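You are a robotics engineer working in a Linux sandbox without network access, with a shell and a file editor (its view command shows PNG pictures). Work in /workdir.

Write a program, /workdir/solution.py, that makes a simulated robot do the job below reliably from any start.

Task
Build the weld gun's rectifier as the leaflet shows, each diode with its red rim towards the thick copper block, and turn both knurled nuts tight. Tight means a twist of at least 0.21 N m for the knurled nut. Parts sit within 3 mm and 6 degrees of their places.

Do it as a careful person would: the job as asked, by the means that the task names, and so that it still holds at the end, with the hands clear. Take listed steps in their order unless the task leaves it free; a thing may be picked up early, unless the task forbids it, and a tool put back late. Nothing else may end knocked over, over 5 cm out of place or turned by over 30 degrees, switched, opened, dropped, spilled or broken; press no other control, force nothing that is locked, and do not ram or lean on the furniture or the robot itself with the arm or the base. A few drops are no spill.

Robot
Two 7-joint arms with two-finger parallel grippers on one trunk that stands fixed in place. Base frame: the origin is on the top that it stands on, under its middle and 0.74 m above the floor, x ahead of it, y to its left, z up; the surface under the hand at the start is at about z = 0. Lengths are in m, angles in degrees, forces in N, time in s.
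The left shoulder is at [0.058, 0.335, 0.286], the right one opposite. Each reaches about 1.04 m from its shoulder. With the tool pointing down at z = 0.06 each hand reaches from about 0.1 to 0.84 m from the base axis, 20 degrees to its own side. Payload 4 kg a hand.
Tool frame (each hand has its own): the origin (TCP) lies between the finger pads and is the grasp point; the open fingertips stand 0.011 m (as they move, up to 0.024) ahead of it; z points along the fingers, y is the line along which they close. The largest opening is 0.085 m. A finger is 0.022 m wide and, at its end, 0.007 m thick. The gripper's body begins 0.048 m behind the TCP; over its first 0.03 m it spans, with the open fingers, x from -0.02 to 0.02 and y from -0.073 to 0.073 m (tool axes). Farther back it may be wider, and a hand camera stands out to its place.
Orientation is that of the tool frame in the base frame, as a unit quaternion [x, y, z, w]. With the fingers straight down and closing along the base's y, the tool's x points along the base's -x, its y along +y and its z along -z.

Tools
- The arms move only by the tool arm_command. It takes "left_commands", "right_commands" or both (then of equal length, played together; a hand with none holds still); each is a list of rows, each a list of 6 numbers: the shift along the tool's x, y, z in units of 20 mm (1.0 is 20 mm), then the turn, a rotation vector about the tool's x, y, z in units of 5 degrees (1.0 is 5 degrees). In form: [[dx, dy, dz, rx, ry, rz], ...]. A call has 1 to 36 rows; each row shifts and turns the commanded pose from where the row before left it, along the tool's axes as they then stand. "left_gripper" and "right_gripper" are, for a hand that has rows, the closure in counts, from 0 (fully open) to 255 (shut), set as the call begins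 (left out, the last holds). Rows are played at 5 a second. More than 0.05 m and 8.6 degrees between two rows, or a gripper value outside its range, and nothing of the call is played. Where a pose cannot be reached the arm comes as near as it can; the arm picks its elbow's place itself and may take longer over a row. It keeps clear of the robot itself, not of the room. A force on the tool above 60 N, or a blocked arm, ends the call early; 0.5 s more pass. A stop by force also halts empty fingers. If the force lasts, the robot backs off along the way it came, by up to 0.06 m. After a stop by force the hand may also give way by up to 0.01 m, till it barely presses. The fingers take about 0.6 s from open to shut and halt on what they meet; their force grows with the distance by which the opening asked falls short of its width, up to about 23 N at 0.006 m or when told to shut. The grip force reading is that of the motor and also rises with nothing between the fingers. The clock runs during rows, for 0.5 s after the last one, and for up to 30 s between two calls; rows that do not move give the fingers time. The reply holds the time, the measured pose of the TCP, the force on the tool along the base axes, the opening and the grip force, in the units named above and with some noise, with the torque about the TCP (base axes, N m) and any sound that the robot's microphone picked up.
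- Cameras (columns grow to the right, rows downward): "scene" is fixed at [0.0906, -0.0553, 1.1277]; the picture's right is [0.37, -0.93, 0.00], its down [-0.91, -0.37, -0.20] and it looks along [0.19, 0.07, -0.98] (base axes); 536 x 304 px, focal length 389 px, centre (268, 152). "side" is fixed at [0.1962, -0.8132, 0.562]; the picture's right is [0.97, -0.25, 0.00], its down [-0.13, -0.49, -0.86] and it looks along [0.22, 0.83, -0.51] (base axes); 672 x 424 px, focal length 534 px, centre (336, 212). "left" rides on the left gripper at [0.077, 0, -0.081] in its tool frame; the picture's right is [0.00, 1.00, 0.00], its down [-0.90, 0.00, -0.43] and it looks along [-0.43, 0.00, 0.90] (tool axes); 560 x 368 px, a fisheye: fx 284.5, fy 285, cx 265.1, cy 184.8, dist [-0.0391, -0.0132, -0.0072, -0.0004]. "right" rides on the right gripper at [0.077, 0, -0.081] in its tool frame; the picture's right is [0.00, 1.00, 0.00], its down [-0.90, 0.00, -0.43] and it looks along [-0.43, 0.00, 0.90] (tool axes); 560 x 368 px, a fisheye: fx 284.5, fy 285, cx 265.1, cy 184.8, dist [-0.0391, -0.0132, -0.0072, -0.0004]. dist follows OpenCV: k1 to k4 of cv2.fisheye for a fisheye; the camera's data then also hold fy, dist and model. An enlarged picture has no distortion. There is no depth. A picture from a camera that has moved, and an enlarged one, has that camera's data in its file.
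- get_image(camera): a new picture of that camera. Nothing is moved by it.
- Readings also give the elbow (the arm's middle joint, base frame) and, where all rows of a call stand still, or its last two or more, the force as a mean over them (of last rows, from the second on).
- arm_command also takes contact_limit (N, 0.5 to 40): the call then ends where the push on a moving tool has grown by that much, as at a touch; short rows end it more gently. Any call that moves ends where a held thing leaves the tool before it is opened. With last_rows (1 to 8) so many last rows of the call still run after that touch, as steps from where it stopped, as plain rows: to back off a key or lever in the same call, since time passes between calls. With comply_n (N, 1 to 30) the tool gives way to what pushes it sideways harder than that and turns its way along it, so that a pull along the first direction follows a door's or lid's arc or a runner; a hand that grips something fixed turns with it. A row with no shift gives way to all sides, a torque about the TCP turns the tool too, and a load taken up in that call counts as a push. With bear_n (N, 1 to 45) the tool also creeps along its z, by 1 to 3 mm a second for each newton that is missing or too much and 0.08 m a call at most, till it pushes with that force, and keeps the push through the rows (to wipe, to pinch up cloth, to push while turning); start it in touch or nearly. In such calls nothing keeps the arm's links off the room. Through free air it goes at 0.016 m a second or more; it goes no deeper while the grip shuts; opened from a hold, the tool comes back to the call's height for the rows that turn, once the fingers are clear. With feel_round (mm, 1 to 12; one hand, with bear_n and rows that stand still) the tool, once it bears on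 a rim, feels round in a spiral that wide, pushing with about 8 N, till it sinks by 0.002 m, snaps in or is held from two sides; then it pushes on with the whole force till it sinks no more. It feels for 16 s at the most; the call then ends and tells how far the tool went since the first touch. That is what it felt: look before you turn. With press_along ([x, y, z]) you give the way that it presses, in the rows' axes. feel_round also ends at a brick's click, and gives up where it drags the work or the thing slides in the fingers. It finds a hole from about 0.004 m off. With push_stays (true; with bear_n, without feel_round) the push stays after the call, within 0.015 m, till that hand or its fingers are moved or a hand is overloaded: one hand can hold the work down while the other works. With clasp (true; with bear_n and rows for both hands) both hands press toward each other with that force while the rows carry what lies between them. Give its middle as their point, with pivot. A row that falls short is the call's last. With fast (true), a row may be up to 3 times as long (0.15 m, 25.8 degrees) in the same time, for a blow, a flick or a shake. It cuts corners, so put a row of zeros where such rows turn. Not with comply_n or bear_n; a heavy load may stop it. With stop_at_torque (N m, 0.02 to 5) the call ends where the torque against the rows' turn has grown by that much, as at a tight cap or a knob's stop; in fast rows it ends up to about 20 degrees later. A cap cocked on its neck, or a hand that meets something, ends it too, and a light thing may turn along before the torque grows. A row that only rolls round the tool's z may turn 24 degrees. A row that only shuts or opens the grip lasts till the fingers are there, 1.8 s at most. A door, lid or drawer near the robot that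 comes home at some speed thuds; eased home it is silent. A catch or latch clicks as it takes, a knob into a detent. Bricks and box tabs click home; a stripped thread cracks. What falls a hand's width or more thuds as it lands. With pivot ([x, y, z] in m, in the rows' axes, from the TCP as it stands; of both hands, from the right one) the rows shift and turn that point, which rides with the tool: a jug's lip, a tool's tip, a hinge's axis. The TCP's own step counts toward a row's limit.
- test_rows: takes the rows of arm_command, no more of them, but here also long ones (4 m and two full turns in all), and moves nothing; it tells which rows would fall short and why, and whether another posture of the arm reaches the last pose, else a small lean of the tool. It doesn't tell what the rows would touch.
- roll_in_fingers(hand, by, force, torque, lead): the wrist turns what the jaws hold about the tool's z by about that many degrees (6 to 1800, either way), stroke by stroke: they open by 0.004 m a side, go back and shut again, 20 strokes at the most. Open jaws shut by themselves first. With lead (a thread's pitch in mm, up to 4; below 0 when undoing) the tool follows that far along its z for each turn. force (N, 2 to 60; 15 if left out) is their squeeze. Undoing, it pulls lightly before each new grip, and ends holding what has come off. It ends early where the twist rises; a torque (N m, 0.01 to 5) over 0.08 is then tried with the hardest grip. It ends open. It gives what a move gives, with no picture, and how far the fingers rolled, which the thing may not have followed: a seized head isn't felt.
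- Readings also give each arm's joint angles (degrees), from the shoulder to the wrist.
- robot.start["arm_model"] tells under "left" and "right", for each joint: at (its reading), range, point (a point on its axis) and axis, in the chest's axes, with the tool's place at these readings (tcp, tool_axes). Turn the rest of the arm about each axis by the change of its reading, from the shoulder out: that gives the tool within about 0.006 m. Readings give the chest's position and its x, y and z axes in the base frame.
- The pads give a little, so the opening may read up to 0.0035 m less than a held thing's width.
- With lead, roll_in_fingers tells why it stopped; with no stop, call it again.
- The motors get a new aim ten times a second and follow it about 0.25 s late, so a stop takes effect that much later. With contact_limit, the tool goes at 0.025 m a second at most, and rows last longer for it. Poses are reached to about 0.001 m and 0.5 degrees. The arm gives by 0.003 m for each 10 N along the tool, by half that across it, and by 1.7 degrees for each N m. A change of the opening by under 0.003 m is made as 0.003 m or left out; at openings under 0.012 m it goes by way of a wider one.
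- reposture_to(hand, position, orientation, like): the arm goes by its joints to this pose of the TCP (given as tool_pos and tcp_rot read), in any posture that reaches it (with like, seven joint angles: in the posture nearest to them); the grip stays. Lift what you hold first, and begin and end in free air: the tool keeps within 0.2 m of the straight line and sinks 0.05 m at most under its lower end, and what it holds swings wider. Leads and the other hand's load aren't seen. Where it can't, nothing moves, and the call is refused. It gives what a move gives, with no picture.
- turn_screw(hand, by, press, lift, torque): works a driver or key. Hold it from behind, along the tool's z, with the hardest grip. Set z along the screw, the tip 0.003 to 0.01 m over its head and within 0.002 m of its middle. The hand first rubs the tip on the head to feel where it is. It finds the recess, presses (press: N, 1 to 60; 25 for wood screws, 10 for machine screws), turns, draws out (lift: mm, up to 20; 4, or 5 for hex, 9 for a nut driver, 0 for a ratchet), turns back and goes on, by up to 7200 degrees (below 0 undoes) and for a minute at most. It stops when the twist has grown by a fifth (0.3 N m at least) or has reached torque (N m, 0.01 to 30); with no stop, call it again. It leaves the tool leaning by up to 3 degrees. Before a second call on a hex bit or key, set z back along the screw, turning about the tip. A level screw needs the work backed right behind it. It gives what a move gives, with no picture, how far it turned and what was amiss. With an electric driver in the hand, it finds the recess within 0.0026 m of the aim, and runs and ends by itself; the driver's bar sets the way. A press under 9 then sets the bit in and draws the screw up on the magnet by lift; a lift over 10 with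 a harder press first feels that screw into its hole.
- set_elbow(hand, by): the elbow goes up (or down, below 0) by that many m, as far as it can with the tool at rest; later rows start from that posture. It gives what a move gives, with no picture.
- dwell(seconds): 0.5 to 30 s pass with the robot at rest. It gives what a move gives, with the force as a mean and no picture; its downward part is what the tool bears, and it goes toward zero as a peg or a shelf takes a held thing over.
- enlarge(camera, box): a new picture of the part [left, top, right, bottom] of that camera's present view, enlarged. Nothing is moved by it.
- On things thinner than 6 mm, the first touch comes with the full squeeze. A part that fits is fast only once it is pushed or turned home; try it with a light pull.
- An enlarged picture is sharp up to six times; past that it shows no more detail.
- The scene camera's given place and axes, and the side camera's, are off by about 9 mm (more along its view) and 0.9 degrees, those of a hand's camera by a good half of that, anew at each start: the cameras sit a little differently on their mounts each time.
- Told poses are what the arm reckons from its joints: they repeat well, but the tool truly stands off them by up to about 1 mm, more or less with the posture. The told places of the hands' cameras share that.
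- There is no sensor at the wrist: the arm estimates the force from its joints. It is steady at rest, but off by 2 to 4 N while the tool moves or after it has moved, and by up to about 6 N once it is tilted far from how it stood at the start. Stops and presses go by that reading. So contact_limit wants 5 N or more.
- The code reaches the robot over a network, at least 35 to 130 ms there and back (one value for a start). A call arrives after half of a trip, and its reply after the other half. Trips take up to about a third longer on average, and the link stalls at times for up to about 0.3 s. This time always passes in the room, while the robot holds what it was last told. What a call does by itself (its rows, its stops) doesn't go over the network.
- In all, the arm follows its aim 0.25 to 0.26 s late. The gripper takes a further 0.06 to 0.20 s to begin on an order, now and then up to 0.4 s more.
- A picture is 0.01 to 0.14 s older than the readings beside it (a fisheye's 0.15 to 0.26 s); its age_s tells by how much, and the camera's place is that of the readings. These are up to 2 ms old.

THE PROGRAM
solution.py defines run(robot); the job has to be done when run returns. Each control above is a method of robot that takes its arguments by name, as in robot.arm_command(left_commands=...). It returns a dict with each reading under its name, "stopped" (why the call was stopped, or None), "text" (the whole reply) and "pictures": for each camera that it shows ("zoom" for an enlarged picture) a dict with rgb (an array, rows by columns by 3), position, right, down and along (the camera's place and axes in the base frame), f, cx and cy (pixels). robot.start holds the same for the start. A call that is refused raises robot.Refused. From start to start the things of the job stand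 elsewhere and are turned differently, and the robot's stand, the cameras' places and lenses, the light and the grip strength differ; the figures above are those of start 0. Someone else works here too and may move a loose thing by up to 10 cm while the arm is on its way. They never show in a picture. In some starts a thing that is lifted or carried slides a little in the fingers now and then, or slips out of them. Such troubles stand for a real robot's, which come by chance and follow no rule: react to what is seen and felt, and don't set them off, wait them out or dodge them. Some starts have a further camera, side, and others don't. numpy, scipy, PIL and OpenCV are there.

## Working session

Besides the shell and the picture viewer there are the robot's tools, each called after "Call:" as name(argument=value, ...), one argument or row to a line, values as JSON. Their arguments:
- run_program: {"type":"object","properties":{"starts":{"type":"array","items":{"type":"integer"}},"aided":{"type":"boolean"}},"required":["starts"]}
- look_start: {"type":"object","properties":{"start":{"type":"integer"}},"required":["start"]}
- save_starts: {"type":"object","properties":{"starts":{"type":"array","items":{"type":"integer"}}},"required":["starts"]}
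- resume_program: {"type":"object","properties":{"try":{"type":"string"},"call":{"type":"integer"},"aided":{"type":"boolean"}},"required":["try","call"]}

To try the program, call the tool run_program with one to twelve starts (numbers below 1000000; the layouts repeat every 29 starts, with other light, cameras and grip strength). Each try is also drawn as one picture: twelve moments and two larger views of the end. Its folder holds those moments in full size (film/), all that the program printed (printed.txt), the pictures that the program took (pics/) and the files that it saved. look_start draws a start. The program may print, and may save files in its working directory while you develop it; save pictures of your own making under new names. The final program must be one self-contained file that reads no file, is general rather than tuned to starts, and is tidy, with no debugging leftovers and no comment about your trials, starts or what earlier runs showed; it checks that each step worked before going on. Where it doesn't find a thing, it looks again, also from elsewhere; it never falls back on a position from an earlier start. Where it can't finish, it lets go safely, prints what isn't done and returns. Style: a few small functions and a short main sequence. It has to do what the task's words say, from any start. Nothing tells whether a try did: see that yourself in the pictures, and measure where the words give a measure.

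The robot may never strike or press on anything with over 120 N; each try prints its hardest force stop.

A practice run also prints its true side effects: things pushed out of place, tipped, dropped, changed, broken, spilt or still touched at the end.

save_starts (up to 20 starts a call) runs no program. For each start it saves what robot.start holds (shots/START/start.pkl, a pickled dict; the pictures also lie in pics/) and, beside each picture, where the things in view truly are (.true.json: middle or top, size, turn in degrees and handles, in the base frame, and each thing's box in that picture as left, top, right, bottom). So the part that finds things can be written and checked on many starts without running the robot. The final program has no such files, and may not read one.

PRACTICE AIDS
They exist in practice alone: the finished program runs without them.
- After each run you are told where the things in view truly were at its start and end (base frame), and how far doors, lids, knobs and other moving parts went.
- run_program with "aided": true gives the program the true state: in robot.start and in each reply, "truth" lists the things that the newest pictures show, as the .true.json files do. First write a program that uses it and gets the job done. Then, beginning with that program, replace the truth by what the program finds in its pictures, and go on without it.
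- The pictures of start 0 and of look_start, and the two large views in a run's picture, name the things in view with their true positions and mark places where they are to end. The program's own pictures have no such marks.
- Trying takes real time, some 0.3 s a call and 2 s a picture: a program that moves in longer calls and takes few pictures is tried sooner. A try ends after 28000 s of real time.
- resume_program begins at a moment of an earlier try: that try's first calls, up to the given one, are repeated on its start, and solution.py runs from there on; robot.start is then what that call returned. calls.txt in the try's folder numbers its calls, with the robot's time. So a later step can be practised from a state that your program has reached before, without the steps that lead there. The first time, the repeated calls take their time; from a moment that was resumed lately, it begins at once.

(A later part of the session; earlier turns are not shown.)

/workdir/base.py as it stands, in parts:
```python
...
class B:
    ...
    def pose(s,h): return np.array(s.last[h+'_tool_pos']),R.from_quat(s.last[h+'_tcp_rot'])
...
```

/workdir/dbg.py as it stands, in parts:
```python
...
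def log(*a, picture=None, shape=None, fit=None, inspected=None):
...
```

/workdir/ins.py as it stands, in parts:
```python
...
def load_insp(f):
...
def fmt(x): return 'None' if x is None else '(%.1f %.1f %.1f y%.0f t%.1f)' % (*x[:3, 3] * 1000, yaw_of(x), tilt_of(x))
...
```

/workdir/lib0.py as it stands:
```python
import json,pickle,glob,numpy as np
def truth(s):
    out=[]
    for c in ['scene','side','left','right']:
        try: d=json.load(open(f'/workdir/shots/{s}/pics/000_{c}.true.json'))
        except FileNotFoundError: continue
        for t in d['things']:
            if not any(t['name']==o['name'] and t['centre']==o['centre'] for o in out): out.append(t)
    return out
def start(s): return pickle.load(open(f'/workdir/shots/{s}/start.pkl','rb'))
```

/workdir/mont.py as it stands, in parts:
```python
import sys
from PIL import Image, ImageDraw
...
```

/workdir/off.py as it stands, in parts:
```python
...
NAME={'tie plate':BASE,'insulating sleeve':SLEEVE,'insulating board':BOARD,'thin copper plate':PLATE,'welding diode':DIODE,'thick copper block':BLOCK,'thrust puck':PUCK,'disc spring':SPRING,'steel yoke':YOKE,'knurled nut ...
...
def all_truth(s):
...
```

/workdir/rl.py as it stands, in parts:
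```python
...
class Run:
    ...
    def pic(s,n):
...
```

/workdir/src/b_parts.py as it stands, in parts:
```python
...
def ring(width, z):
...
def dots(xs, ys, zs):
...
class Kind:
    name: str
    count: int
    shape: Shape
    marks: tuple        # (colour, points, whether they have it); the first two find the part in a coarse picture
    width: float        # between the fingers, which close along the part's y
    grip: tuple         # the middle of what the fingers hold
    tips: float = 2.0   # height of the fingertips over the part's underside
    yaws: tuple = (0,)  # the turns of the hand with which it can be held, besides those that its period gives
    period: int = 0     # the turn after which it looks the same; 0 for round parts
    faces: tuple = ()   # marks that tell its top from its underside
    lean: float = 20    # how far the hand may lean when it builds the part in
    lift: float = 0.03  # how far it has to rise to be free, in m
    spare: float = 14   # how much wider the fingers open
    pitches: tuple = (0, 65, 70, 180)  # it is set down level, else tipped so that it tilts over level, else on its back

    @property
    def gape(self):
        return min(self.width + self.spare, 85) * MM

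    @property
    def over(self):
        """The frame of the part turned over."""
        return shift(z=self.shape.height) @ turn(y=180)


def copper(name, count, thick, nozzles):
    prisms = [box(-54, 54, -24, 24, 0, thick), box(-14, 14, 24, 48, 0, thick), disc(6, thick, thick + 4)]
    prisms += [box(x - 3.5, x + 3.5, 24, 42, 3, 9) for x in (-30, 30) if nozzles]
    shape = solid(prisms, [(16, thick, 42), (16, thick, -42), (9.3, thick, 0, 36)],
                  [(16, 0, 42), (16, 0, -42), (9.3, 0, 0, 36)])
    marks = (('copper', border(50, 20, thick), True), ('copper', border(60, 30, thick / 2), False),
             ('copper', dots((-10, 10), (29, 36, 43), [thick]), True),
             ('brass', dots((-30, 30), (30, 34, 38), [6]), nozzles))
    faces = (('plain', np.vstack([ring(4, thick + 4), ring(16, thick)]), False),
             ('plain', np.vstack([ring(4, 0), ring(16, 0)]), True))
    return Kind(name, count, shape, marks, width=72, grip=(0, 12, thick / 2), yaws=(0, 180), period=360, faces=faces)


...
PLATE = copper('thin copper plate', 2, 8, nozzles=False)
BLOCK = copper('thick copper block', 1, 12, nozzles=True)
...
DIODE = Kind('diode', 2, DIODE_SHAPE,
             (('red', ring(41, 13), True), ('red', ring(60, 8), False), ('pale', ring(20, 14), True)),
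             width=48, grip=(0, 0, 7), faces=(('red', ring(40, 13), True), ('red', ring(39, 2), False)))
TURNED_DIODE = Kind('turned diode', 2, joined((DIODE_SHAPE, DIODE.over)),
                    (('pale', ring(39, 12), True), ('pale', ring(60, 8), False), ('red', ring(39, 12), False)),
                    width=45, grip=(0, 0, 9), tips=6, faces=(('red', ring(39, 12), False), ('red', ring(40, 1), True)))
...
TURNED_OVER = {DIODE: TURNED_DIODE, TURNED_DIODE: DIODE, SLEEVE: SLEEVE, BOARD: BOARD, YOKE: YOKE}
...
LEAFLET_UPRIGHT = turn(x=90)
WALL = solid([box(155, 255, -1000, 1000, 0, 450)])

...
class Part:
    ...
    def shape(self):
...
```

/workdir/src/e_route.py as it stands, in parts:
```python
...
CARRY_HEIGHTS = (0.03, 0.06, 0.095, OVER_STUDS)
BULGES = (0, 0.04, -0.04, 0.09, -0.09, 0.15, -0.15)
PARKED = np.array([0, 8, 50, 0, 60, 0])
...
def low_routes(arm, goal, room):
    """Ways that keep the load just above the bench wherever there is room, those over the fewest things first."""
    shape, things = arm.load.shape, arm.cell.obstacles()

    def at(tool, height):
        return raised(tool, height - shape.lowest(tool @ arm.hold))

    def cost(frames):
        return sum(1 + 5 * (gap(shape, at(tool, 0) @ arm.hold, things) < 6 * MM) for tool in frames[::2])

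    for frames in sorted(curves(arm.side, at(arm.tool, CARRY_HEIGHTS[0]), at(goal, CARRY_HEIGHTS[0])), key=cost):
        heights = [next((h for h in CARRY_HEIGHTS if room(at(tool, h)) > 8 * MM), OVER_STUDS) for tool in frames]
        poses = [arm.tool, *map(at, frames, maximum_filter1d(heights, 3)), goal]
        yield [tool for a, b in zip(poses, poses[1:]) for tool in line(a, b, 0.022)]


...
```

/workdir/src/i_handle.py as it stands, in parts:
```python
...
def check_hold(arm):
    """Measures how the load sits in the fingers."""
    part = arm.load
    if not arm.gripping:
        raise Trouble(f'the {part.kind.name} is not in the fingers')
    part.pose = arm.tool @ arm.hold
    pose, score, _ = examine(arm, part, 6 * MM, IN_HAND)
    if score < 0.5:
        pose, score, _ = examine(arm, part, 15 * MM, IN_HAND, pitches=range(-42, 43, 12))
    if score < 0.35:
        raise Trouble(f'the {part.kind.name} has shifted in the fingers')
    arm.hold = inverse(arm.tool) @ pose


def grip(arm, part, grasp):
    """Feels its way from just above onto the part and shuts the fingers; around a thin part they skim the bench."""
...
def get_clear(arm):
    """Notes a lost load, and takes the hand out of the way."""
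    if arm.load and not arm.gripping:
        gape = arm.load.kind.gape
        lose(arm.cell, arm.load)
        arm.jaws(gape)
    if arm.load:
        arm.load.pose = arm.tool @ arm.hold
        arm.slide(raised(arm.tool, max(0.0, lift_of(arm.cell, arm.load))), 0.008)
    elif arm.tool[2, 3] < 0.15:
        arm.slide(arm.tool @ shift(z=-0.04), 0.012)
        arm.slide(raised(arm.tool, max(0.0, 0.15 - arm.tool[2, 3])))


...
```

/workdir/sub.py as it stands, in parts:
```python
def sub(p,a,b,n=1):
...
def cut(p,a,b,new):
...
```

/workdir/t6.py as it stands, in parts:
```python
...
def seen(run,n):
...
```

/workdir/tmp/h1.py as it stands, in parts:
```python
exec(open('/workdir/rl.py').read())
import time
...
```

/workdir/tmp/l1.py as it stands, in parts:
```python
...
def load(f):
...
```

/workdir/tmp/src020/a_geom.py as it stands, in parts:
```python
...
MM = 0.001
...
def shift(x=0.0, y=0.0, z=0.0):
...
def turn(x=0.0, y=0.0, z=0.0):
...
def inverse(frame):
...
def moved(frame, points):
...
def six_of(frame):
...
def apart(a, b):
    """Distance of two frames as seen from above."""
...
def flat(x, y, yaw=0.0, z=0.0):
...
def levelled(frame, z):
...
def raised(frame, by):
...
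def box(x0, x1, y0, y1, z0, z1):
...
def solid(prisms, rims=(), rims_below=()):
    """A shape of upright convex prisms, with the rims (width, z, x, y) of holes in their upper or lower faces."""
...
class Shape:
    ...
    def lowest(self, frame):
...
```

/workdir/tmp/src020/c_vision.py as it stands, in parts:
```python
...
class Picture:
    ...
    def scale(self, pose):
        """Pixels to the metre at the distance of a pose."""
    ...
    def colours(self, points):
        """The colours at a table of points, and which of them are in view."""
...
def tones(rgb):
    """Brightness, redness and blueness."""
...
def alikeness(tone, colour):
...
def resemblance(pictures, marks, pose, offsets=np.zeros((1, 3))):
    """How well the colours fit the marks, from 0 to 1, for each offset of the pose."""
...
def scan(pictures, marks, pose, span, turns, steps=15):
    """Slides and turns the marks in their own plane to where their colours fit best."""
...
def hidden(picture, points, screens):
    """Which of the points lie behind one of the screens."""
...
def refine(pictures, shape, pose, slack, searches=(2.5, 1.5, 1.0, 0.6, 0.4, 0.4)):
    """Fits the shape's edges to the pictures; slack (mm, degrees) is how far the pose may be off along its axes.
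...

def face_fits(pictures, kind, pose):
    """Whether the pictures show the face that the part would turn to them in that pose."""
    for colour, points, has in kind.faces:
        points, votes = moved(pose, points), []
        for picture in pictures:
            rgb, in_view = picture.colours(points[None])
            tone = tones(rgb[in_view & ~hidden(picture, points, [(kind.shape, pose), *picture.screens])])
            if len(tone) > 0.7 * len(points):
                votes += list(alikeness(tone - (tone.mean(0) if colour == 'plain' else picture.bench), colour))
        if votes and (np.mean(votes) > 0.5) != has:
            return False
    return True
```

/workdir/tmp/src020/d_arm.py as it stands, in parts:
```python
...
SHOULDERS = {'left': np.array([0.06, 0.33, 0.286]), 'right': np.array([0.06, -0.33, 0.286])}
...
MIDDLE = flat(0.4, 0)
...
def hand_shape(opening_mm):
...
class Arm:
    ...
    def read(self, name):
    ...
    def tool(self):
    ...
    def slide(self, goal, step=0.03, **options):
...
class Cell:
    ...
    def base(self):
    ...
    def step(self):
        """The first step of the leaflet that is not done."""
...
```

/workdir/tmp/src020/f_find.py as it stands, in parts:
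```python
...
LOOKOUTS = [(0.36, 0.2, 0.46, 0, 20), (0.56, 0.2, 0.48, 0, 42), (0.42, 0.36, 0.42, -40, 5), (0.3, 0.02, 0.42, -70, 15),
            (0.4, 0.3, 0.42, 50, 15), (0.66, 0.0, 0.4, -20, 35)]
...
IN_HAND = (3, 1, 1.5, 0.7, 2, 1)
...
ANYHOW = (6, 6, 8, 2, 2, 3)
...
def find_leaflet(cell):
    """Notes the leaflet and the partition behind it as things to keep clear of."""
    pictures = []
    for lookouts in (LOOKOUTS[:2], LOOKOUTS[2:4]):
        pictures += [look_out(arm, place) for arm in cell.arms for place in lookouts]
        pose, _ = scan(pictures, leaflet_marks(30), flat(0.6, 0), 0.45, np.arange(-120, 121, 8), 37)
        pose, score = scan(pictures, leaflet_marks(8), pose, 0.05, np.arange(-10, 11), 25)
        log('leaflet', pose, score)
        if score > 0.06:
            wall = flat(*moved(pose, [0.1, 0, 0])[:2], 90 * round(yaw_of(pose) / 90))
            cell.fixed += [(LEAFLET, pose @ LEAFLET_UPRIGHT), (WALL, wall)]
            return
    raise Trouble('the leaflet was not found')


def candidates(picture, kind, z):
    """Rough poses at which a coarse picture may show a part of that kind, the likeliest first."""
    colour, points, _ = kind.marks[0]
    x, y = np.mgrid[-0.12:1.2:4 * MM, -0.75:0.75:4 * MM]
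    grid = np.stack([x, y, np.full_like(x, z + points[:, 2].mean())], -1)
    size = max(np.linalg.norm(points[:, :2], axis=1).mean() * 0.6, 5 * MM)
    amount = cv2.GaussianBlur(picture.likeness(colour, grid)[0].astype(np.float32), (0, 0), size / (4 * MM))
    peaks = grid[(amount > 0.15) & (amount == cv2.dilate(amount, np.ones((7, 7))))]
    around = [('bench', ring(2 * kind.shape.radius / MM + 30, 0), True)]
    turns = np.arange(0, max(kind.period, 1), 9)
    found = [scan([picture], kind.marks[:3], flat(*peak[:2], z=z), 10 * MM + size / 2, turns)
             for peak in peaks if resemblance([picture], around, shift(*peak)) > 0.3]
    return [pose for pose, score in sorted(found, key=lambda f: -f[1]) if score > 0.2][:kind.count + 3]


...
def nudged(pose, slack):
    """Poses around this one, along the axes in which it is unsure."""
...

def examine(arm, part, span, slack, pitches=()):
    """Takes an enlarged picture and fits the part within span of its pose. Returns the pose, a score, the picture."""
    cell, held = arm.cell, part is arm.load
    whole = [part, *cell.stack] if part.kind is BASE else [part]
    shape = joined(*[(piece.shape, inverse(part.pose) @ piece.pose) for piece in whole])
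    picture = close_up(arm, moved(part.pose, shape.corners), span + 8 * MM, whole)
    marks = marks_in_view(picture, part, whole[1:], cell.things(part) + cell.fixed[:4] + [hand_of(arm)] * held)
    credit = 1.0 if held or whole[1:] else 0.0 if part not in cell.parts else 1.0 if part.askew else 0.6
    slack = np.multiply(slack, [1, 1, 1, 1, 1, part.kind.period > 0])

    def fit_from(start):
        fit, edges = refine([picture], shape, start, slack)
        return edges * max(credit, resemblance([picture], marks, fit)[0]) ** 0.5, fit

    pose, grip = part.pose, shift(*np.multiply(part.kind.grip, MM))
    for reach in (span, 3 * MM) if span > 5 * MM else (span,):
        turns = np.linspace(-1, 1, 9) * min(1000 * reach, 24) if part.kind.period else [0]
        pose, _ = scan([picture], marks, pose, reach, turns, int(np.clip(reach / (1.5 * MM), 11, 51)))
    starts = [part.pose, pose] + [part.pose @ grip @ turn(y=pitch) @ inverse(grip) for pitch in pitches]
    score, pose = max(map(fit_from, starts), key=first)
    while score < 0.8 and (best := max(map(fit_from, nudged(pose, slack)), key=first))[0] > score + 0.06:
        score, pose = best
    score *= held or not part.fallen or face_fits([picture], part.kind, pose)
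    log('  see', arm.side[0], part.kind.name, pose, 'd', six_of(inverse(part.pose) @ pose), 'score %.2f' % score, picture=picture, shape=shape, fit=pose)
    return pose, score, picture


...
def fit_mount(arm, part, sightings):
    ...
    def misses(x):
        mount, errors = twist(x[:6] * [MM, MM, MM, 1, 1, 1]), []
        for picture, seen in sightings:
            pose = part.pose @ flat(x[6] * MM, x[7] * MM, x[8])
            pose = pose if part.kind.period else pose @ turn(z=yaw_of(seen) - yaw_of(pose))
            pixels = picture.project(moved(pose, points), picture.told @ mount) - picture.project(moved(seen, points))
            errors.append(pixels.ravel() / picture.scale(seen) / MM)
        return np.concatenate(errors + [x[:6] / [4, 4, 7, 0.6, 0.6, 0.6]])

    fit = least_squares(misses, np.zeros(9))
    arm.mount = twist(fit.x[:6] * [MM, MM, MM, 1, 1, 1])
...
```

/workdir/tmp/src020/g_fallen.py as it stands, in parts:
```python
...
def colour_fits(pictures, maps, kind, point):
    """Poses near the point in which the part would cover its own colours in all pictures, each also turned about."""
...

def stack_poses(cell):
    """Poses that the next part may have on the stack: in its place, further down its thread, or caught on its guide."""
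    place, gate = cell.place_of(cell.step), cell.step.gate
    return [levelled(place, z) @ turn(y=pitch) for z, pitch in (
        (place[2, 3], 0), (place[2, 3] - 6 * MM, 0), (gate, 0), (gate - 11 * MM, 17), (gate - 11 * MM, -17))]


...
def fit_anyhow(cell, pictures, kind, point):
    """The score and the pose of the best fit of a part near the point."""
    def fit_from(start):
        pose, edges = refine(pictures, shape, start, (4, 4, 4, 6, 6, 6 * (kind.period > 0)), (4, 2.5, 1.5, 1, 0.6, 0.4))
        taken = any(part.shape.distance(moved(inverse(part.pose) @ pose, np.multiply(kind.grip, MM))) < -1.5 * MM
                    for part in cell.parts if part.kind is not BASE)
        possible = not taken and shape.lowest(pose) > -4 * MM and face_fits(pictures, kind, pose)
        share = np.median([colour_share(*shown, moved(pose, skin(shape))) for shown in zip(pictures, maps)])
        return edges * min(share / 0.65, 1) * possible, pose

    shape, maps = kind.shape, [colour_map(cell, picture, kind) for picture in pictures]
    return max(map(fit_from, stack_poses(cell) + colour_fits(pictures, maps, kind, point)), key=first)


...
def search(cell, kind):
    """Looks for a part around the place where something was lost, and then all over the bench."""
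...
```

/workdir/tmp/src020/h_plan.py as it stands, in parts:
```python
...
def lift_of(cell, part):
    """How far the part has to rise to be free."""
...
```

```bash
cd /workdir && cat > tmp/b2.py <<'E'
exec(open('/workdir/rl.py').read())
from multiprocessing import Pool
cv2.setNumThreads(1)
def one(run):
    out=[]
    try: r=Run(run)
    except Exception as e: return [(run,'ERR',repr(e))]
    first_pick=next((i for i,l in enumerate(r.L) if 'PICK' in l or 'SLIDE' in l),0)
    for n,e in r.seen.items():
        if e['kind'] in (PLATE,BLOCK) and abs(e['pose'][2,3])<.0012 and e['score']>.25 and e['side'] in r.mount and e['line']>first_pick-40:
            p=r.pic(n); pose=e['pose']
            res=[]
            for z in (6,9):
              pts=moved(pose,dots((-30,30),(29,32,35,38),[z]))
              hid=hidden(p,pts,[(hand_shape(85),p.tool)]) | hidden(p,pts,[(PLATE.shape,pose)])
              rgb,iv=p.colours(pts[None]); t=tones(rgb[0])-p.bench; ok=iv[0]&~hid
              res+=[ok.sum()]+[alikeness(t[ok],c).mean() if ok.any() else -1 for c in ('brass','bench')]
            out.append((run,n,e['kind'].name[:5],'close' if e['line']>first_pick and p.scale(pose)>1 and np.linalg.norm(p.frame[:3,3]-pose[:3,3])<.26 else 'far',e['score'],np.round(res,2)))
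    return out
runs=[f.split('/')[1] for f in sorted(glob.glob('runs/02[08]_*/log.txt'))]
with Pool(2) as P: R_=sum(P.map(one,runs,1),[])
pickle.dump(R_,open('tmp/b2.pkl','wb'))
for rng in ('close','far'):
  for k in ('thin ','thick'):
    X=[x for x in R_ if len(x)>3 and x[2]==k and x[3]==rng]
    A=np.array([x[5] for x in X]); print(rng,k,len(X)); print(np.percentile(A,[0,5,25,50,75,95,100],axis=0))
    for x in X:
        if (k=='thin ' and (x[5][4]>.2 or x[5][5]<.6)) or (k=='thick' and (x[5][4]<.5 or x[5][5]>.3)): print('   ',x)
E
time python3 tmp/b2.py
```

```text
close thin  102
[[8.    0.    0.    8.    0.    0.19 ]
 [8.    0.    0.61  8.    0.    0.601]
 [8.    0.    0.97  8.    0.    0.97 ]
 [8.    0.    1.    8.    0.    1.   ]
 [8.    0.    1.    8.    0.    1.   ]
 [8.    0.    1.    8.    0.    1.   ]
 [8.    0.62  1.    8.    0.5   1.   ]]
    ('028_start133', 136, 'thin ', 'close', 0.6, array([8.  , 0.  , 0.46, 8.  , 0.  , 0.47]))
    ('028_start138', 79, 'thin ', 'close', 0.35, array([8.  , 0.62, 0.  , 8.  , 0.5 , 0.19]))
    ('028_start138', 80, 'thin ', 'close', 0.28, array([8.  , 0.54, 0.07, 8.  , 0.5 , 0.24]))
    ('028_start140', 181, 'thin ', 'close', 0.83, array([8.  , 0.  , 0.39, 8.  , 0.  , 0.36]))
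    ('028_start140', 182, 'thin ', 'close', 0.87, array([8.  , 0.  , 0.5 , 8.  , 0.  , 0.48]))
close thick 45
[[8.    0.5   0.    8.    0.62  0.   ]
 [8.    0.558 0.    8.    0.678 0.   ]
 [8.    0.9   0.    8.    1.    0.   ]
 [8.    1.    0.    8.    1.    0.   ]
 [8.    1.    0.    8.    1.    0.   ]
 [8.    1.    0.    8.    1.    0.   ]
 [8.    1.    0.    8.    1.    0.   ]]
far thin  57
[[4.    0.    0.    4.    0.    0.06 ]
 [8.    0.    0.386 8.    0.    0.416]
 [8.    0.    0.93  8.    0.    0.91 ]
 [8.    0.    1.    8.    0.    1.   ]
 [8.    0.    1.    8.    0.    1.   ]
 [8.    0.    1.    8.    0.    1.   ]
 [8.    0.66  1.    8.    0.5   1.   ]]
    ('020_start128', 30, 'thin ', 'far', 0.79, array([8.  , 0.  , 0.33, 8.  , 0.  , 0.32]))
    ('020_start128', 31, 'thin ', 'far', 0.63, array([8.  , 0.  , 0.4 , 8.  , 0.  , 0.53]))
    ('020_start130', 28, 'thin ', 'far', 0.35, array([8.  , 0.  , 0.04, 8.  , 0.  , 0.06]))
    ('020_start130', 39, 'thin ', 'far', 0.73, array([8.  , 0.  , 0.41, 8.  , 0.  , 0.45]))
    ('028_start133', 33, 'thin ', 'far', 0.59, array([8.  , 0.  , 0.54, 8.  , 0.  , 0.44]))
    ('028_start135', 32, 'thin ', 'far', 0.62, array([8.  , 0.  , 0.53, 8.  , 0.  , 0.5 ]))
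    ('028_start138', 28, 'thin ', 'far', 0.46, array([8.  , 0.66, 0.  , 8.  , 0.5 , 0.23]))
far thick 27
[[6.    0.8   0.    6.    0.63  0.   ]
 [8.    0.869 0.    8.    0.663 0.   ]
 [8.    1.    0.    8.    0.98  0.   ]
 [8.    1.    0.    8.    1.    0.   ]
 [8.    1.    0.    8.    1.    0.   ]
 [8.    1.    0.    8.    1.    0.   ]
 [8.    1.    0.    8.    1.    0.   ]]
real	0m5.469s
user	0m5.776s
sys	0m1.856s
```

```bash
cd /workdir && grep -h " leaflet " runs/02[08]_*/log.txt | awk '{print $NF}' | tr '\n' ' '; echo; cat tmp/h1.py; cat tmp/l1.py; python3 - <<'E'
exec(open('/workdir/off.py').read())
P=np.array([t['centre'][:2] for s in range(29) for t in all_truth(s) if t['name'] in NAME])
print(P.min(0),P.max(0), np.sort(np.min([np.linalg.norm(P-s[:2],axis=1) for s in SHOULDERS.values()],0))[-5:], np.sort(np.linalg.norm(P-[.4,0],axis=1))[-5:])
E
```

```text
0.303 0.195 0.316 0.210 0.084 0.227 0.217 0.095 0.299 0.419 0.193 0.193 0.139 0.230 0.172 0.051 0.057 0.152 0.188 0.226 0.354 0.080 0.305 0.137 0.129 
exec(open('/workdir/rl.py').read())
import time
r=Run('028_start141')
p0=r.pic(101); e=r.seen[101]; k=e['kind']
pose0,sc=refine([p0],k.shape,e['pose'],IN_HAND); hold=inverse(p0.tool)@pose0; print(sc)
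for n in (102,103,105,106):
    p=r.pic(n); p.screens=[(hand_shape(72),p.tool)]; base=p.tool@hold; grip=shift(*np.multiply(k.grip,MM)); res=[]
    for pitch in range(-24,25,6):
        for dx in (-9,-4.5,0,4.5,9):
            for dz in (-8,-4,0,4):
                f,s=refine([p],k.shape,base@grip@turn(y=pitch)@inverse(grip)@shift(dx*MM,0,dz*MM),IN_HAND); res.append((s,f))
    res.sort(key=lambda x:-x[0])
    for s,f in res[:3]: print(n,'%.2f'%s,six_of(inverse(base@grip)@f@grip)*[1e3,1e3,1e3,1,1,1])
    f=res[0][1]; f2,s=refine([p],k.shape,f,(3,3,3,3,3,3)); print('  free %.2f'%s,six_of(inverse(base@grip)@f2@grip)*[1e3,1e3,1e3,1,1,1])
exec(open('/workdir/off.py').read())
import json,os,sys
from PIL import Image
def load(f):
    d=json.load(open(f[:-4]+'.json')); d['rgb']=np.array(Image.open(f).convert('RGB')); return d
for r in sorted(glob.glob('runs/028_*')+glob.glob('runs/020_*')+glob.glob('runs/018_*')):
    fs=[f for f in sorted(glob.glob(r+'/pics/*.png')) if ('left' in f or 'right' in f) and '/000_' not in f][:4]
    pics=[];bench={}
    for f in fs:
        d=load(f); side='left' if 'left' in f else 'right'
        p=Picture(d); tool=p.told@inverse(make_cell(0).arms[0].camera) if not 'CAM' in globals() else p.told@inverse(CAM)
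        CAM=inverse(tool)@p.told
        p.blank([(hand_shape(85),tool)]); bench.setdefault(side,bench_tone(p)); p.bench=bench[side]; pics.append(p)
    pose,s0=scan(pics, leaflet_marks(30), flat(0.6, 0), 0.45, np.arange(-120, 121, 8), 37)
    pose,s1=scan(pics, leaflet_marks(8), pose, 0.05, np.arange(-10, 11), 25)
    print(r[-3:],'%.2f %.3f'%(s0,s1),np.array([resemblance(pics,[m],pose)[0] for m in leaflet_marks(8)]).round(2),'m18 %.2f'%resemblance(pics,leaflet_marks(18),pose)[0],flush=True)
[ 0.036 -0.442] [0.986 0.509] [0.887 0.901 0.919 0.962 0.966] [0.535 0.544 0.58  0.584 0.589]
```

```bash
cd /workdir && grep -n "TROUBLE" runs/028_start141/log.txt | head -8; n=$(grep -n "PICK thick" runs/028_start141/log.txt | head -1 | cut -d: -f1); sed -n "$n,$((n+50))p" runs/028_start141/log.txt | cut -c1-170
```

```text
198:485 TROUBLE the thick copper block has shifted in the fingers 
209:496 TROUBLE the left hand did not get there: None 
234:574 TROUBLE the tie plate is not where it was 
256:640 TROUBLE the tie plate is not where it was 
278:704 TROUBLE the tie plate is not where it was 
299:765 TROUBLE the tie plate is not where it was 
320:826 TROUBLE the tie plate is not where it was 
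342:891 TROUBLE the tie plate is not where it was 
450 PICK thick copper block left (134.1 83.7 19.3 y160.4 t10.0) lean 10 0.009 
459  go l (147.2 79.0 98.1 y160.4 t10.0) elbow 0.07 [ 42  24 -26 130   5  36 128] 
459   see l thick copper block (138.7 95.2 0.3 y160.5 t0.0) d [-1.6 -0.4 0.3 | 0.0 0.0 0.0] score 0.81 #99
461   see l thick copper block (138.8 94.9 0.3 y160.4 t0.0) d [-0.1 0.2 0.3 | -0.0 0.0 -0.0] score 0.78 #100
468  grip l thick copper block 71.900 (136.9 83.0 19.9 y160.5 t10.0) [ 0.5 -0.3  0.8] 
470   see l thick copper block (138.1 95.0 31.0 y160.4 t0.5) d [-0.2 0.6 1.0 | -0.4 0.3 -0.0] score 0.77 #101
478  go l (222.5 -238.2 143.9 y-64.8 t10.3) elbow 0.07 [ 91  41  28  82 -22  51   7] 
478   see l thick copper block (214.9 -250.5 123.5 y-65.7 t1.1) d [5.8 -0.4 -0.7 | 0.4 1.0 -0.5] score 0.42 #102
478   see l thick copper block (212.5 -244.4 124.9 y-64.9 t17.4) d [-0.8 0.1 0.7 | 0.0 17.5 0.2] score 0.37 #103
478   see l tie plate (213.3 -244.1 0.0 y115.1 t0.0) d [0.7 -0.4 0.0 | 0.0 -0.0 -0.1] score 0.66 #104
485   see l thick copper block (212.2 -243.5 90.9 y-65.6 t3.9) d [-0.4 -1.2 -1.3 | 0.1 3.8 -1.0] score 0.33 #105
485   see l thick copper block (212.1 -241.8 92.3 y-64.9 t19.7) d [-2.0 -0.5 0.1 | -0.1 19.6 -0.4] score 0.32 #106
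485 TROUBLE the thick copper block has shifted in the fingers 
487 ASIDE 0 (360.0 -200.0 0.0 y45.0 t0.0) (347.3 -196.7 17.0 y44.8 t27.8) 
496 TEXT mean force: [0.92, 0.38, 0.28]
right_ft_torque: [-0.06, 0.05, -0.31]
right_gripper_width: 0.0851
right_gripper_force: 0.0
right_joint angles: [2.8, 7.8, 4.0, 50.4, -1.2, 59.6, 0.8]
right_elbow: [0.118, -0.333, 0.7031]
left joints allow a turn about the tool's z of: [310.0, -80.0]
chest position: [0.0001, -0.0001, 0.2858]
chest axes: [[1.0, 0.0, 0.0003], [0.0, 1.0, -0.0002], [-0.0003, 0.0002, 1.0]] (344.5 -208.0 69.0 y44.2 t26.5) (347.3 -196.7 47.0 y44.8 t27.8) 
496 TROUBLE the left hand did not get there: None 
497 ASIDE 0 (360.0 -200.0 0.0 y-135.0 t0.0) (372.7 -203.3 17.0 y-135.2 t27.8) 
505  go l (372.7 -203.3 47.0 y-135.2 t27.8) elbow 0.18 [ 23  68 -55  71  29  53  68] 
506  low l (363.2 -200.9 39.2 y-134.5 t1.9) [-0.5 -2.  -1.9] 
517  go l (658.4 330.0 724.1 y0.0 t62.0) elbow 0.03 [-22  10 -32  49  13  61  -6] 
520  unwound left [-1  8 -1 49  0 61  0] 
525  go r (187.9 -199.1 240.0 y119.5 t0.0) elbow 0.03 [ 26 -13 -14 130  -4  62  80] 
525   see r tie plate (213.4 -243.7 0.0 y100.4 t0.0) d [-0.3 -0.3 0.0 | 0.0 -0.0 -14.8] score 0.02 #107
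525   see r tie plate (302.6 -178.1 0.0 y141.7 t0.0) d [21.2 -108.9 0.0 | 0.0 -0.0 26.5] score 0.13 #108
531  go r (257.4 -218.5 240.0 y29.5 t0.0) elbow 0.01 [  9  -7 -18 126  -3  61   5] 
531   see r tie plate (213.0 -243.9 0.0 y115.4 t0.0) d [-0.3 0.1 0.0 | -0.0 -0.0 0.2] score 0.02 #109
531   see r tie plate (333.3 -253.9 0.0 y95.2 t0.0) d [-60.4 -104.5 0.0 | -0.0 0.0 -19.9] score 0.06 #110
542  go r (187.1 -287.5 240.0 y-120.5 t0.0) elbow 0.09 [ -17  -23  -20  135   -8   68 -119] 
542   see r tie plate (213.4 -243.8 -0.0 y100.2 t0.0) d [-0.4 -0.3 -0.0 | 0.0 0.0 -14.9] score 0.01 #111
542   see r tie plate (308.1 -197.8 -0.0 y138.4 t0.0) d [1.1 -105.5 -0.0 | -0.0 -0.0 23.3] score 0.09 #112
549  go r (658.4 -330.0 724.1 y0.0 t62.0) elbow 0.01 [-7  8 -9 50  3 60 -1] 
555  go l (226.2 -194.3 240.0 y74.9 t0.0) elbow 0.00 [  73   36    2   69    0   75 -147] 
555   see l tie plate (212.5 -243.6 -0.0 y114.9 t0.0) d [0.2 0.4 -0.0 | 0.0 0.0 -0.2] score 0.01 #113
555   see l tie plate (310.4 -196.4 -0.0 y107.9 t0.0) d [1.3 -108.2 -0.0 | -0.0 0.0 -7.2] score 0.08 #114
565  go l (226.1 -292.8 240.0 y-75.1 t0.0) elbow 0.04 [ 69  54 -22  36  17  92  -7] 
565   see l tie plate (213.0 -243.3 0.0 y115.2 t0.0) d [0.2 -0.1 0.0 | 0.0 0.0 0.1] score 0.01 #115
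565   see l tie plate (309.0 -193.7 -0.0 y134.0 t0.0) d [4.3 -108.1 -0.0 | 0.0 0.0 18.9] score 0.13 #116
574  go l (148.7 -200.5 229.7 y-165.1 t20.0) elbow 0.06 [ 64  24 -24  97  19  42  68] 
574   see l tie plate (213.2 -243.9 -0.0 y100.9 t0.0) d [-0.4 -0.1 -0.0 | 0.0 0.0 -14.2] score 0.01 #117
574   see l tie plate (342.5 -265.4 -0.0 y92.7 t0.0) d [-74.8 -108.0 -0.0 | -0.0 -0.0 -22.4] score 0.15 #118
574 TROUBLE the tie plate is not where it was 
582  go l (658.4 330.0 724.1 y0.0 t62.0) elbow 0.01 [12  7 17 51 -6 60  3] 
584  unwound left [ 1  8  2 50 -1 60  0] 
```

```bash
cd /workdir && cat > tmp/h2.py <<'E'
exec(open('/workdir/rl.py').read())
for f in sorted(glob.glob('runs/02[08]_*/log.txt')):
    held=None; out=[]; L=open(f).read().split('\n')
    for l in L:
        m=re.search(r' grip (\w) ([a-z ]+) \d',l)
        if m: held=m.group(2)
        if 'PICK' in l or 'SLIDE' in l or 'INSPECT' in l: held=None
        m=re.search(r'see (\w) ([a-z ]+) \(.* d (\[.*\]) score (\S+) #(\d+)',l)
        if m and m.group(2)==held and float(m.group(4))<.56: out.append('%s#%s:%s'%(held.split()[-1],m.group(5),m.group(4)))
        if 'shifted' in l: out.append('SHIFTED')
    print(f[5:17],' '.join(out))
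E
python3 tmp/h2.py
```

```text
020_start113 
020_start122 
020_start123 
020_start124 
020_start125 plate#61:0.03 plate#62:0.01 plate#63:0.04 plate#64:0.01
020_start126 
020_start127 
020_start128 
020_start129 
020_start130 
020_start131 
020_start132 
028_start133 
028_start134 
028_start135 
028_start136 
028_start137 
028_start138 diode#360:0.44
028_start139 
028_start140 
028_start141 block#102:0.42 block#103:0.37 block#105:0.33 block#106:0.32 SHIFTED
028_start142 block#101:0.52
028_start143 
028_start144 
```

```bash
cd /workdir && cat > tmp/h3.py <<'E'
exec(open('/workdir/rl.py').read())
import time
for run,n0,ns,op in (('028_start141',101,(102,103,105,106),72),('028_start142',100,(101,),72),('028_start138',358,(360,),45)):
  r=Run(run); print([(n,r.seen[n]['kind'].name,r.seen[n]['score']) for n in range(n0-2,ns[-1]+2) if n in r.seen])
  while r.seen[n0]['kind'] is not r.seen[ns[0]]['kind']: n0-=1
  p0=r.pic(n0); e=r.seen[n0]; k=e['kind']
  pose0,sc=refine([p0],k.shape,e['pose'],IN_HAND); hold=inverse(p0.tool)@pose0; print(run,n0,sc)
  for n in ns:
    p=r.pic(n); p.screens=[(hand_shape(op),p.tool)]; base=p.tool@hold; grip=shift(*np.multiply(k.grip,MM)); res=[]; t=time.time()
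    for pitch in range(-36,37,9):
        for dx in (-6,0,6):
            for dz in (-12,-8,-4,0):
                f,s=refine([p],k.shape,base@grip@turn(y=pitch)@inverse(grip)@shift(dx*MM,0,dz*MM),IN_HAND); res.append((s,f))
    res.sort(key=lambda x:-x[0])
    for s,f in res[:3]: print(n,'%.2f'%s,six_of(inverse(base@grip)@f@grip)*[1e3,1e3,1e3,1,1,1],'%.1fs'%(time.time()-t))
E
python3 tmp/h3.py
```

```text
[(99, 'thick copper block', 0.81), (100, 'thick copper block', 0.78), (101, 'thick copper block', 0.77), (102, 'thick copper block', 0.42), (103, 'thick copper block', 0.37), (104, 'tie plate', 0.66), (105, 'thick copper block', 0.33), (106, 'thick copper block', 0.32), (107, 'tie plate', 0.02)]
028_start141 101 0.7556179775280899
102 0.81 [-0.402  0.154 -8.218  0.122  5.245 -0.057] 1.6s
102 0.80 [-0.354  0.15  -8.081  0.006  5.028 -0.068] 1.6s
102 0.70 [-0.957  0.295 -9.305  0.178  6.18   0.179] 1.6s
103 0.77 [-0.418  0.119 -8.239  0.096  5.28  -0.07 ] 1.6s
103 0.75 [-0.367  0.115 -8.104 -0.02   5.064 -0.078] 1.6s
103 0.67 [-1.06   0.272 -9.495  0.248  6.413  0.183] 1.6s
105 0.81 [ -3.997   0.11  -12.069  -0.091  27.977  -0.048] 1.6s
105 0.42 [-10.874   0.117  -8.391   0.077  27.996  -0.108] 1.6s
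105 0.41 [ -1.898   0.286 -13.064   0.071  35.564   0.34 ] 1.6s
106 0.78 [ -3.97    0.082 -12.077   0.003  27.977  -0.068] 1.6s
106 0.42 [-1.213 -0.064 -9.533  0.259 36.015  0.232] 1.6s
106 0.41 [  0.148   0.086 -14.185   0.221  27.908  -0.122] 1.6s
[(98, 'tie plate', 1.0), (99, 'thick copper block', 0.7), (100, 'thick copper block', 0.72), (101, 'thick copper block', 0.52), (102, 'diode', 0.7)]
028_start142 100 0.6525198938992043
101 0.19 [ -0.443   0.084   0.08   -0.016 -35.521   0.043] 1.5s
101 0.18 [  3.943   0.084 -11.342   0.05  -17.942  -0.216] 1.5s
101 0.18 [  5.204  -0.03    3.799  -0.028 -35.823   0.082] 1.5s
[(356, 'tie plate', 0.63), (357, 'diode', 0.88), (358, 'diode', 0.9), (359, 'tie plate', 0.41), (360, 'diode', 0.44), (361, 'diode', 0.91)]
028_start138 358 0.5229885057471264
360 0.54 [-0.378 -0.035  0.658 -0.102  9.866  0.041] 1.3s
360 0.44 [-8.647  0.616 -5.816 -0.048 17.693 -0.004] 1.3s
360 0.40 [-5.382  0.25  -2.69  -0.033 18.352  0.002] 1.3s
```

```bash
cd /workdir && rm -rf tmp/src028 && cp -r src tmp/src028 && cat sub.py && python3 - <<'E'
from sub import *
# twin check
sub('b',"""    faces: tuple = ()   # marks that tell its top from its underside
""","""    faces: tuple = ()   # marks that tell its top from its underside
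    signs: tuple = ()   # marks that tell it, on the bench, from a part of much the same shape
""")
sub('b',"""    return Kind(name, count, shape, marks, width=72, grip=(0, 12, thick / 2), yaws=(0, 180), period=360, faces=faces)
""","""    signs = tuple(('brass', dots((-30, 30), (29, 32, 35, 38), [z]), nozzles) for z in (3, 9))
    return Kind(name, count, shape, marks, width=72, grip=(0, 12, thick / 2), yaws=(0, 180), period=360, faces=faces,
                signs=signs)
""")
sub('b',"WALL = solid([box(155, 255, -1000, 1000, 0, 450)])","WALL = solid([box(155, 1000, -1000, 1000, 0, 450)])")
cut('c',"def face_fits(",None,'''def looks_right(pictures, kind, pose, either_face=True):
    """Whether the pictures show this very kind of part, and the face that it would turn to them in that pose."""
    on_bench = moved(pose, kind.shape.middle)[2] < 18 * MM
    for colour, points, has in kind.faces * either_face + kind.signs * bool(on_bench):
        points, votes = moved(pose, points), []
        for picture in pictures:
            rgb, in_view = picture.colours(points[None])
            tone = tones(rgb[in_view & ~hidden(picture, points, [(kind.shape, pose), *picture.screens])])
            if len(tone) > 0.7 * len(points):
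                votes += list(alikeness(tone - (tone.mean(0) if colour == 'plain' else picture.bench), colour))
        if votes and (np.mean(votes) > (0.25 if colour == 'brass' else 0.5)) != has:
            return False
    return True
''')
sub('f',"    score *= held or not part.fallen or face_fits([picture], part.kind, pose)\n","    score *= held or looks_right([picture], part.kind, pose, either_face=part.fallen)\n")
sub('g',"face_fits(pictures, kind, pose)","looks_right(pictures, kind, pose)")
# leaflet
sub('f',"    for lookouts in (LOOKOUTS[:2], LOOKOUTS[2:4]):\n","    for lookouts, least in ((LOOKOUTS[:2], 0.06), (LOOKOUTS[2:4], 0.03), (LOOKOUTS[4:], 0.01)):\n")
sub('f',"        if score > 0.06:\n","        if score > least:\n")
# candidates within reach and on the bench
sub('f',"""def candidates(picture, kind, z):""",'''def is_on_bench(picture, kind, point):
    """Whether a part at this point would be within reach and have bench around it."""
    around = [('bench', ring(2 * kind.shape.radius / MM + 30, 0), True)]
    return apart(shift(*point), MIDDLE) < 0.7 and resemblance([picture], around, shift(*point))[0] > 0.3


def candidates(picture, kind, z):''')
sub('f',"""    around = [('bench', ring(2 * kind.shape.radius / MM + 30, 0), True)]
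    turns =""","""    turns =""")
sub('f',"if resemblance([picture], around, shift(*peak)) > 0.3]","if is_on_bench(picture, kind, peak)]")
# examine: guesses
sub('f',"def examine(arm, part, span, slack, pitches=()):","def examine(arm, part, span, slack, changes=()):")
sub('f',"""    pose, grip = part.pose, shift(*np.multiply(part.kind.grip, MM))
    for reach in (span, 3 * MM) if span > 5 * MM else (span,):
        turns = np.linspace(-1, 1, 9) * min(1000 * reach, 24) if part.kind.period else [0]
        pose, _ = scan([picture], marks, pose, reach, turns, int(np.clip(reach / (1.5 * MM), 11, 51)))
    starts = [part.pose, pose] + [part.pose @ grip @ turn(y=pitch) @ inverse(grip) for pitch in pitches]
    score, pose = max(map(fit_from, starts), key=first)
""","""    pose = part.pose
    for reach in (span, 3 * MM) if span > 5 * MM else (span,):
        turns = np.linspace(-1, 1, 9) * min(1000 * reach, 24) if reach < 0.1 else np.arange(-180, 180, 6)
        pose, _ = scan([picture], marks, pose, reach, turns if part.kind.period else [0],
                       int(np.clip(reach / (1.5 * MM), 11, 51)))
    score, pose = max(map(fit_from, [part.pose, pose, *(part.pose @ change for change in changes)]), key=first)
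""")
sub('i',"""    if score < 0.5:
        pose, score, _ = examine(arm, part, 15 * MM, IN_HAND, pitches=range(-42, 43, 12))
    if score < 0.35:
""","""    if score < 0.6:
        middle = shift(*np.multiply(part.kind.grip, MM))
        slips = [middle @ turn(y=pitch) @ inverse(middle) @ shift(*by)
                 for pitch in range(-45, 46, 9) for by in dots((-6, 0, 6), [0], range(-16, 5, 4))]
        pose, score, _ = examine(arm, part, 15 * MM, IN_HAND, slips)
    if score < 0.45:
""")
sub('i',"        arm.slide(raised(arm.tool, max(0.0, lift_of(arm.cell, arm.load))), 0.008)\n",
"""        lift = lift_of(arm.cell, arm.load)
        arm.slide(raised(arm.tool, max(0.0, lift + 0.04 * (lift != arm.load.kind.lift))), 0.008)
""")
E
grep -n "lift_of" src/*.py
```

```text
def sub(p,a,b,n=1):
    p=p if '/' in p or p.endswith('.py') else __import__('glob').glob(f'/workdir/src/{p}_*.py')[0]
    s=open(p).read(); assert s.count(a)>=1,('NOT FOUND',p,a); assert n==0 or s.count(a)==n,('COUNT',s.count(a),a); open(p,'w').write(s.replace(a,b))
def cut(p,a,b,new):
    p=p if '/' in p or p.endswith('.py') else __import__('glob').glob(f'/workdir/src/{p}_*.py')[0]
    s=open(p).read(); i=s.index(a); j=s.index(b,i+1) if b else len(s); open(p,'w').write(s[:i]+new+s[j:])
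src/h_plan.py:40:def lift_of(cell, part):
src/h_plan.py:62:    lift = lift_of(arm.cell, part)
src/i_handle.py:69:    arm, lift = pick.arm, lift_of(pick.arm.cell, pick.part)
src/i_handle.py:293:        lift = lift_of(arm.cell, arm.load)
```

```bash
cd /workdir && python3 - <<'E'
from sub import *
sub('i',"""        lift = lift_of(arm.cell, arm.load)
        arm.slide(raised(arm.tool, max(0.0, lift + 0.04 * (lift != arm.load.kind.lift))), 0.008)
""","""        arm.slide(raised(arm.tool, max(0.0, lift_of(arm.cell, arm.load) + SAG)), 0.008)
""")
sub('e',"BULGES = (","SAG = 0.03  # how much lower than thought a load may hang after a mishap\nBULGES = (")
sub('e',"*map(at, frames, maximum_filter1d(heights, 3)), goal]","*map(at, frames, maximum_filter1d(heights, 3) + SAG * arm.cell.in_doubt), goal]")
# search
sub('g',"""def stack_poses(cell):""",'''def bench_poses(pictures, kind, point):
    """Poses near the point in which the part's marks fit best when it lies flat on the bench, either way up."""
    for lying in {kind, TURNED_OVER.get(kind, kind)}:
        pose, _ = scan(pictures, lying.marks[:3], flat(*point[:2]), 0.06, np.arange(0, max(kind.period, 1), 6), 41)
        pose, _ = scan(pictures, lying.marks[:3], pose, 4 * MM, np.linspace(-4, 4, 5))
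        yield from (pose, pose @ kind.over)


def stack_poses(cell, kind):''')
sub('g',"""    return [levelled(place, z) @ turn(y=pitch) for z, pitch in (""","""    return [levelled(place, z) @ turn(y=pitch) @ (np.eye(4) if kind is cell.step.kind else kind.over) for z, pitch in (""")
sub('g',"""    return max(map(fit_from, stack_poses(cell) + colour_fits(pictures, maps, kind, point)), key=first)
""","""    starts = [*stack_poses(cell, kind), *bench_poses(pictures, kind, point), *colour_fits(pictures, maps, kind, point)]
    fits = sorted(map(fit_from, starts), key=first)
    starts = [start for _, pose in fits[-3:] for start in (raised(pose, -shape.lowest(pose)), *nudged(pose, ANYHOW))]
    return max([fits[-1], *map(fit_from, starts)], key=first)
""")
sub('g',"min(share / 0.65, 1)","min(share / 0.55, 1)")
E
cat > tmp/b3.py <<'E'
exec(open('/workdir/ins.py').read())
from multiprocessing import Pool
cv2.setNumThreads(1)
cases=[]
for f in sorted(glob.glob(sys.argv[1]+'/log.txt')):
    for l in open(f):
        m=re.search(r'INSPECT ([a-z ]+) \[.*\] (\S+) \(.*#(\d+)',l)
        if m: cases.append((f[:-7]+'insp%03d.pkl'%int(m.group(3)),float(m.group(2))))
def one(cs):
    c,pics,kind,pt,pose=load_insp(cs[0]); t=time.time()
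    if kind is TURNED_DIODE: kind=DIODE
    sc,p=fit_anyhow(c,pics,kind,pt)
    return '%s %-8s (%4.0f %4.0f) %.2f -> %.2f %s %s %.0fs'%(cs[0][14:17]+cs[0][-7:-4],kind.name.split()[-1],*pt[:2]*1000,cs[1],sc,fmt(p),'' if max(sc,cs[1])<.4 else fmt(pose),time.time()-t)
print(len(cases))
with Pool(2) as P:
    for r in P.imap(one,cases,1): print(r,flush=True)
E
time python3 tmp/b3.py 'runs/028_*'
```

```text
< truncated: earlier output is in /tmp/bash_jobs.1000/3bc291e56f09/stdout >
 11.0 y123 t178.0)  6s
142181 diode    ( 728  200) 0.01 -> 0.01 (677.4 227.5 15.6 y180 t178.9)  6s
142182 diode    ( 248  536) 0.00 -> 0.23 (165.2 450.3 29.2 y111 t151.5)  6s
142183 diode    ( 272  444) 0.18 -> 0.89 (161.7 446.6 0.7 y-107 t0.4) (161.7 446.1 14.9 y-1 t177.2) 6s
142184 diode    ( 380  344) 0.00 -> 0.02 (362.0 309.6 15.2 y157 t176.2)  7s
142185 diode    (  96  436) 0.10 -> 0.79 (162.4 446.9 1.7 y-11 t2.3) (36.8 353.5 28.8 y-105 t62.0) 6s
142186 diode    (  52  452) 0.00 -> 0.00 (39.7 308.6 14.0 y65 t180.0)  4s
142187 diode    ( 204  328) 0.00 -> 0.01 (117.3 396.5 27.4 y-159 t101.0)  6s
142188 diode    ( 316  292) 0.00 -> 0.03 (335.3 254.8 31.4 y0 t112.8)  7s
142189 diode    ( 192  248) 0.00 -> 0.00 (145.8 218.3 16.0 y178 t179.6)  6s
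142190 diode    ( -60   96) 0.05 -> 0.32 (-1.5 35.6 60.0 y-167 t100.7)  6s
142191 diode    ( 304  336) 0.00 -> 0.02 (317.0 306.3 23.9 y60 t130.4)  7s
142192 diode    ( 316  696) 0.00 -> 0.00 (263.8 746.4 13.1 y-178 t175.3)  6s
142193 diode    ( 112 -256) 0.04 -> 0.07 (58.8 -305.1 15.5 y-180 t179.2)  6s
142196 diode    ( 608  548) 0.00 -> 0.00 (551.6 621.9 14.2 y-94 t179.9)  6s
142197 diode    ( 556  696) 0.00 -> 0.00 (499.0 715.1 13.9 y-120 t179.7)  6s
142198 diode    ( 500  696) 0.00 -> 0.00 (417.4 766.5 0.2 y-93 t0.5)  6s
142199 diode    ( 456  468) 0.00 -> 0.00 (380.9 487.8 13.7 y17 t179.9)  6s
142200 diode    ( 416  584) 0.00 -> 0.00 (397.7 640.7 14.3 y144 t179.8)  6s
142202 diode    ( 160  444) 0.13 -> 0.69 (162.4 447.6 2.5 y-71 t3.1) (162.1 457.9 18.8 y-13 t69.5) 6s
142203 diode    ( -60  308) 0.05 -> 0.06 (27.5 340.9 15.6 y109 t179.5)  7s
142204 diode    ( 376   24) 0.08 -> 0.10 (419.6 101.7 21.4 y66 t92.8)  7s
142205 diode    (  88  208) 0.00 -> 0.00 (52.9 199.2 141.5 y126 t98.2)  6s
142206 diode    ( 212  576) 0.00 -> 0.00 (182.4 651.4 41.4 y-111 t143.5)  6s
142207 diode    ( 240  632) 0.00 -> 0.00 (194.0 669.3 23.2 y64 t104.8)  6s
142208 diode    ( 168  492) 0.10 -> 0.89 (162.2 446.8 1.0 y-0 t0.4) (171.0 446.5 14.6 y103 t46.0) 6s
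142209 diode    ( 196  364) 0.24 -> 0.66 (161.5 450.4 6.3 y-44 t14.1) (155.0 452.7 24.4 y-34 t140.4) 6s
142210 diode    (  52  504) 0.00 -> 0.00 (170.1 448.3 14.0 y-45 t180.0)  5s
142211 diode    ( 460  696) 0.00 -> 0.00 (363.5 749.3 13.9 y139 t179.9)  6s
142212 diode    ( 812  696) 0.05 -> 0.11 (818.4 808.3 -0.6 y-167 t4.0)  6s
142213 diode    ( 728  204) 0.02 -> 0.02 (665.7 239.0 57.2 y-174 t95.5)  6s
142214 diode    ( 272  448) 0.10 -> 0.88 (161.5 446.9 0.7 y-14 t0.5) (161.6 445.8 14.7 y-171 t175.2) 6s
142215 diode    ( 380  348) 0.00 -> 0.02 (365.8 321.8 31.5 y-74 t110.4)  6s
142216 diode    (  84  444) 0.15 -> 0.97 (162.5 446.3 1.9 y154 t0.9) (33.6 363.2 26.6 y21 t113.5) 6s
142217 diode    ( 392  648) 0.01 -> 0.01 (308.8 693.0 27.4 y-46 t120.1)  6s
142218 diode    ( 204  332) 0.00 -> 0.01 (121.9 393.5 32.3 y-7 t108.5)  6s
142219 diode    ( 308  300) 0.00 -> 0.03 (330.5 264.0 27.9 y36 t108.6)  7s
142220 diode    ( 192  248) 0.00 -> 0.00 (167.3 184.8 12.8 y176 t178.9)  6s
142221 diode    ( -60   96) 0.15 -> 0.19 (-8.7 27.8 39.5 y-165 t2.8)  6s
143086 plate    ( 236   36) 0.15 -> 0.75 (230.9 37.4 0.6 y-105 t1.0) (227.7 36.4 26.1 y74 t163.4) 12s
143087 plate    ( 480 -232) 0.00 -> 0.00 (489.8 -217.4 30.9 y19 t60.0)  12s
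143088 plate    ( 236   76) 0.34 -> 0.78 (231.3 37.3 0.2 y-105 t0.2) (230.0 33.2 15.9 y75 t165.0) 12s
143089 plate    ( 568  -44) 0.12 -> 0.23 (424.6 -1.6 17.8 y-156 t19.0)  12s
143091 plate    ( 748 -252) 0.08 -> 0.07 (742.7 -214.2 19.7 y-47 t169.1)  13s
143096 plate    ( 236   36) 0.23 -> 0.74 (231.0 37.4 0.1 y-105 t0.3) (230.7 27.0 22.6 y-105 t162.7) 12s
143097 plate    ( 452   20) 0.15 -> 0.63 (471.5 32.5 3.9 y-172 t4.2) (471.6 35.8 -0.1 y-173 t3.6) 12s
143098 plate    ( 480 -228) 0.01 -> 0.01 (480.6 -223.6 22.6 y2 t42.3)  12s
143099 plate    ( 568  -44) 0.42 -> 0.78 (471.0 33.1 4.3 y-172 t3.9) (471.0 33.5 4.7 y-173 t4.2) 12s
143100 plate    ( 512   24) 0.14 -> 0.66 (471.3 32.4 4.0 y-171 t5.1) (469.8 37.3 12.7 y-164 t178.3) 12s
Still running in the background as job /tmp/bash_jobs.1000/3bc291e56f09 (pid 10446).
```

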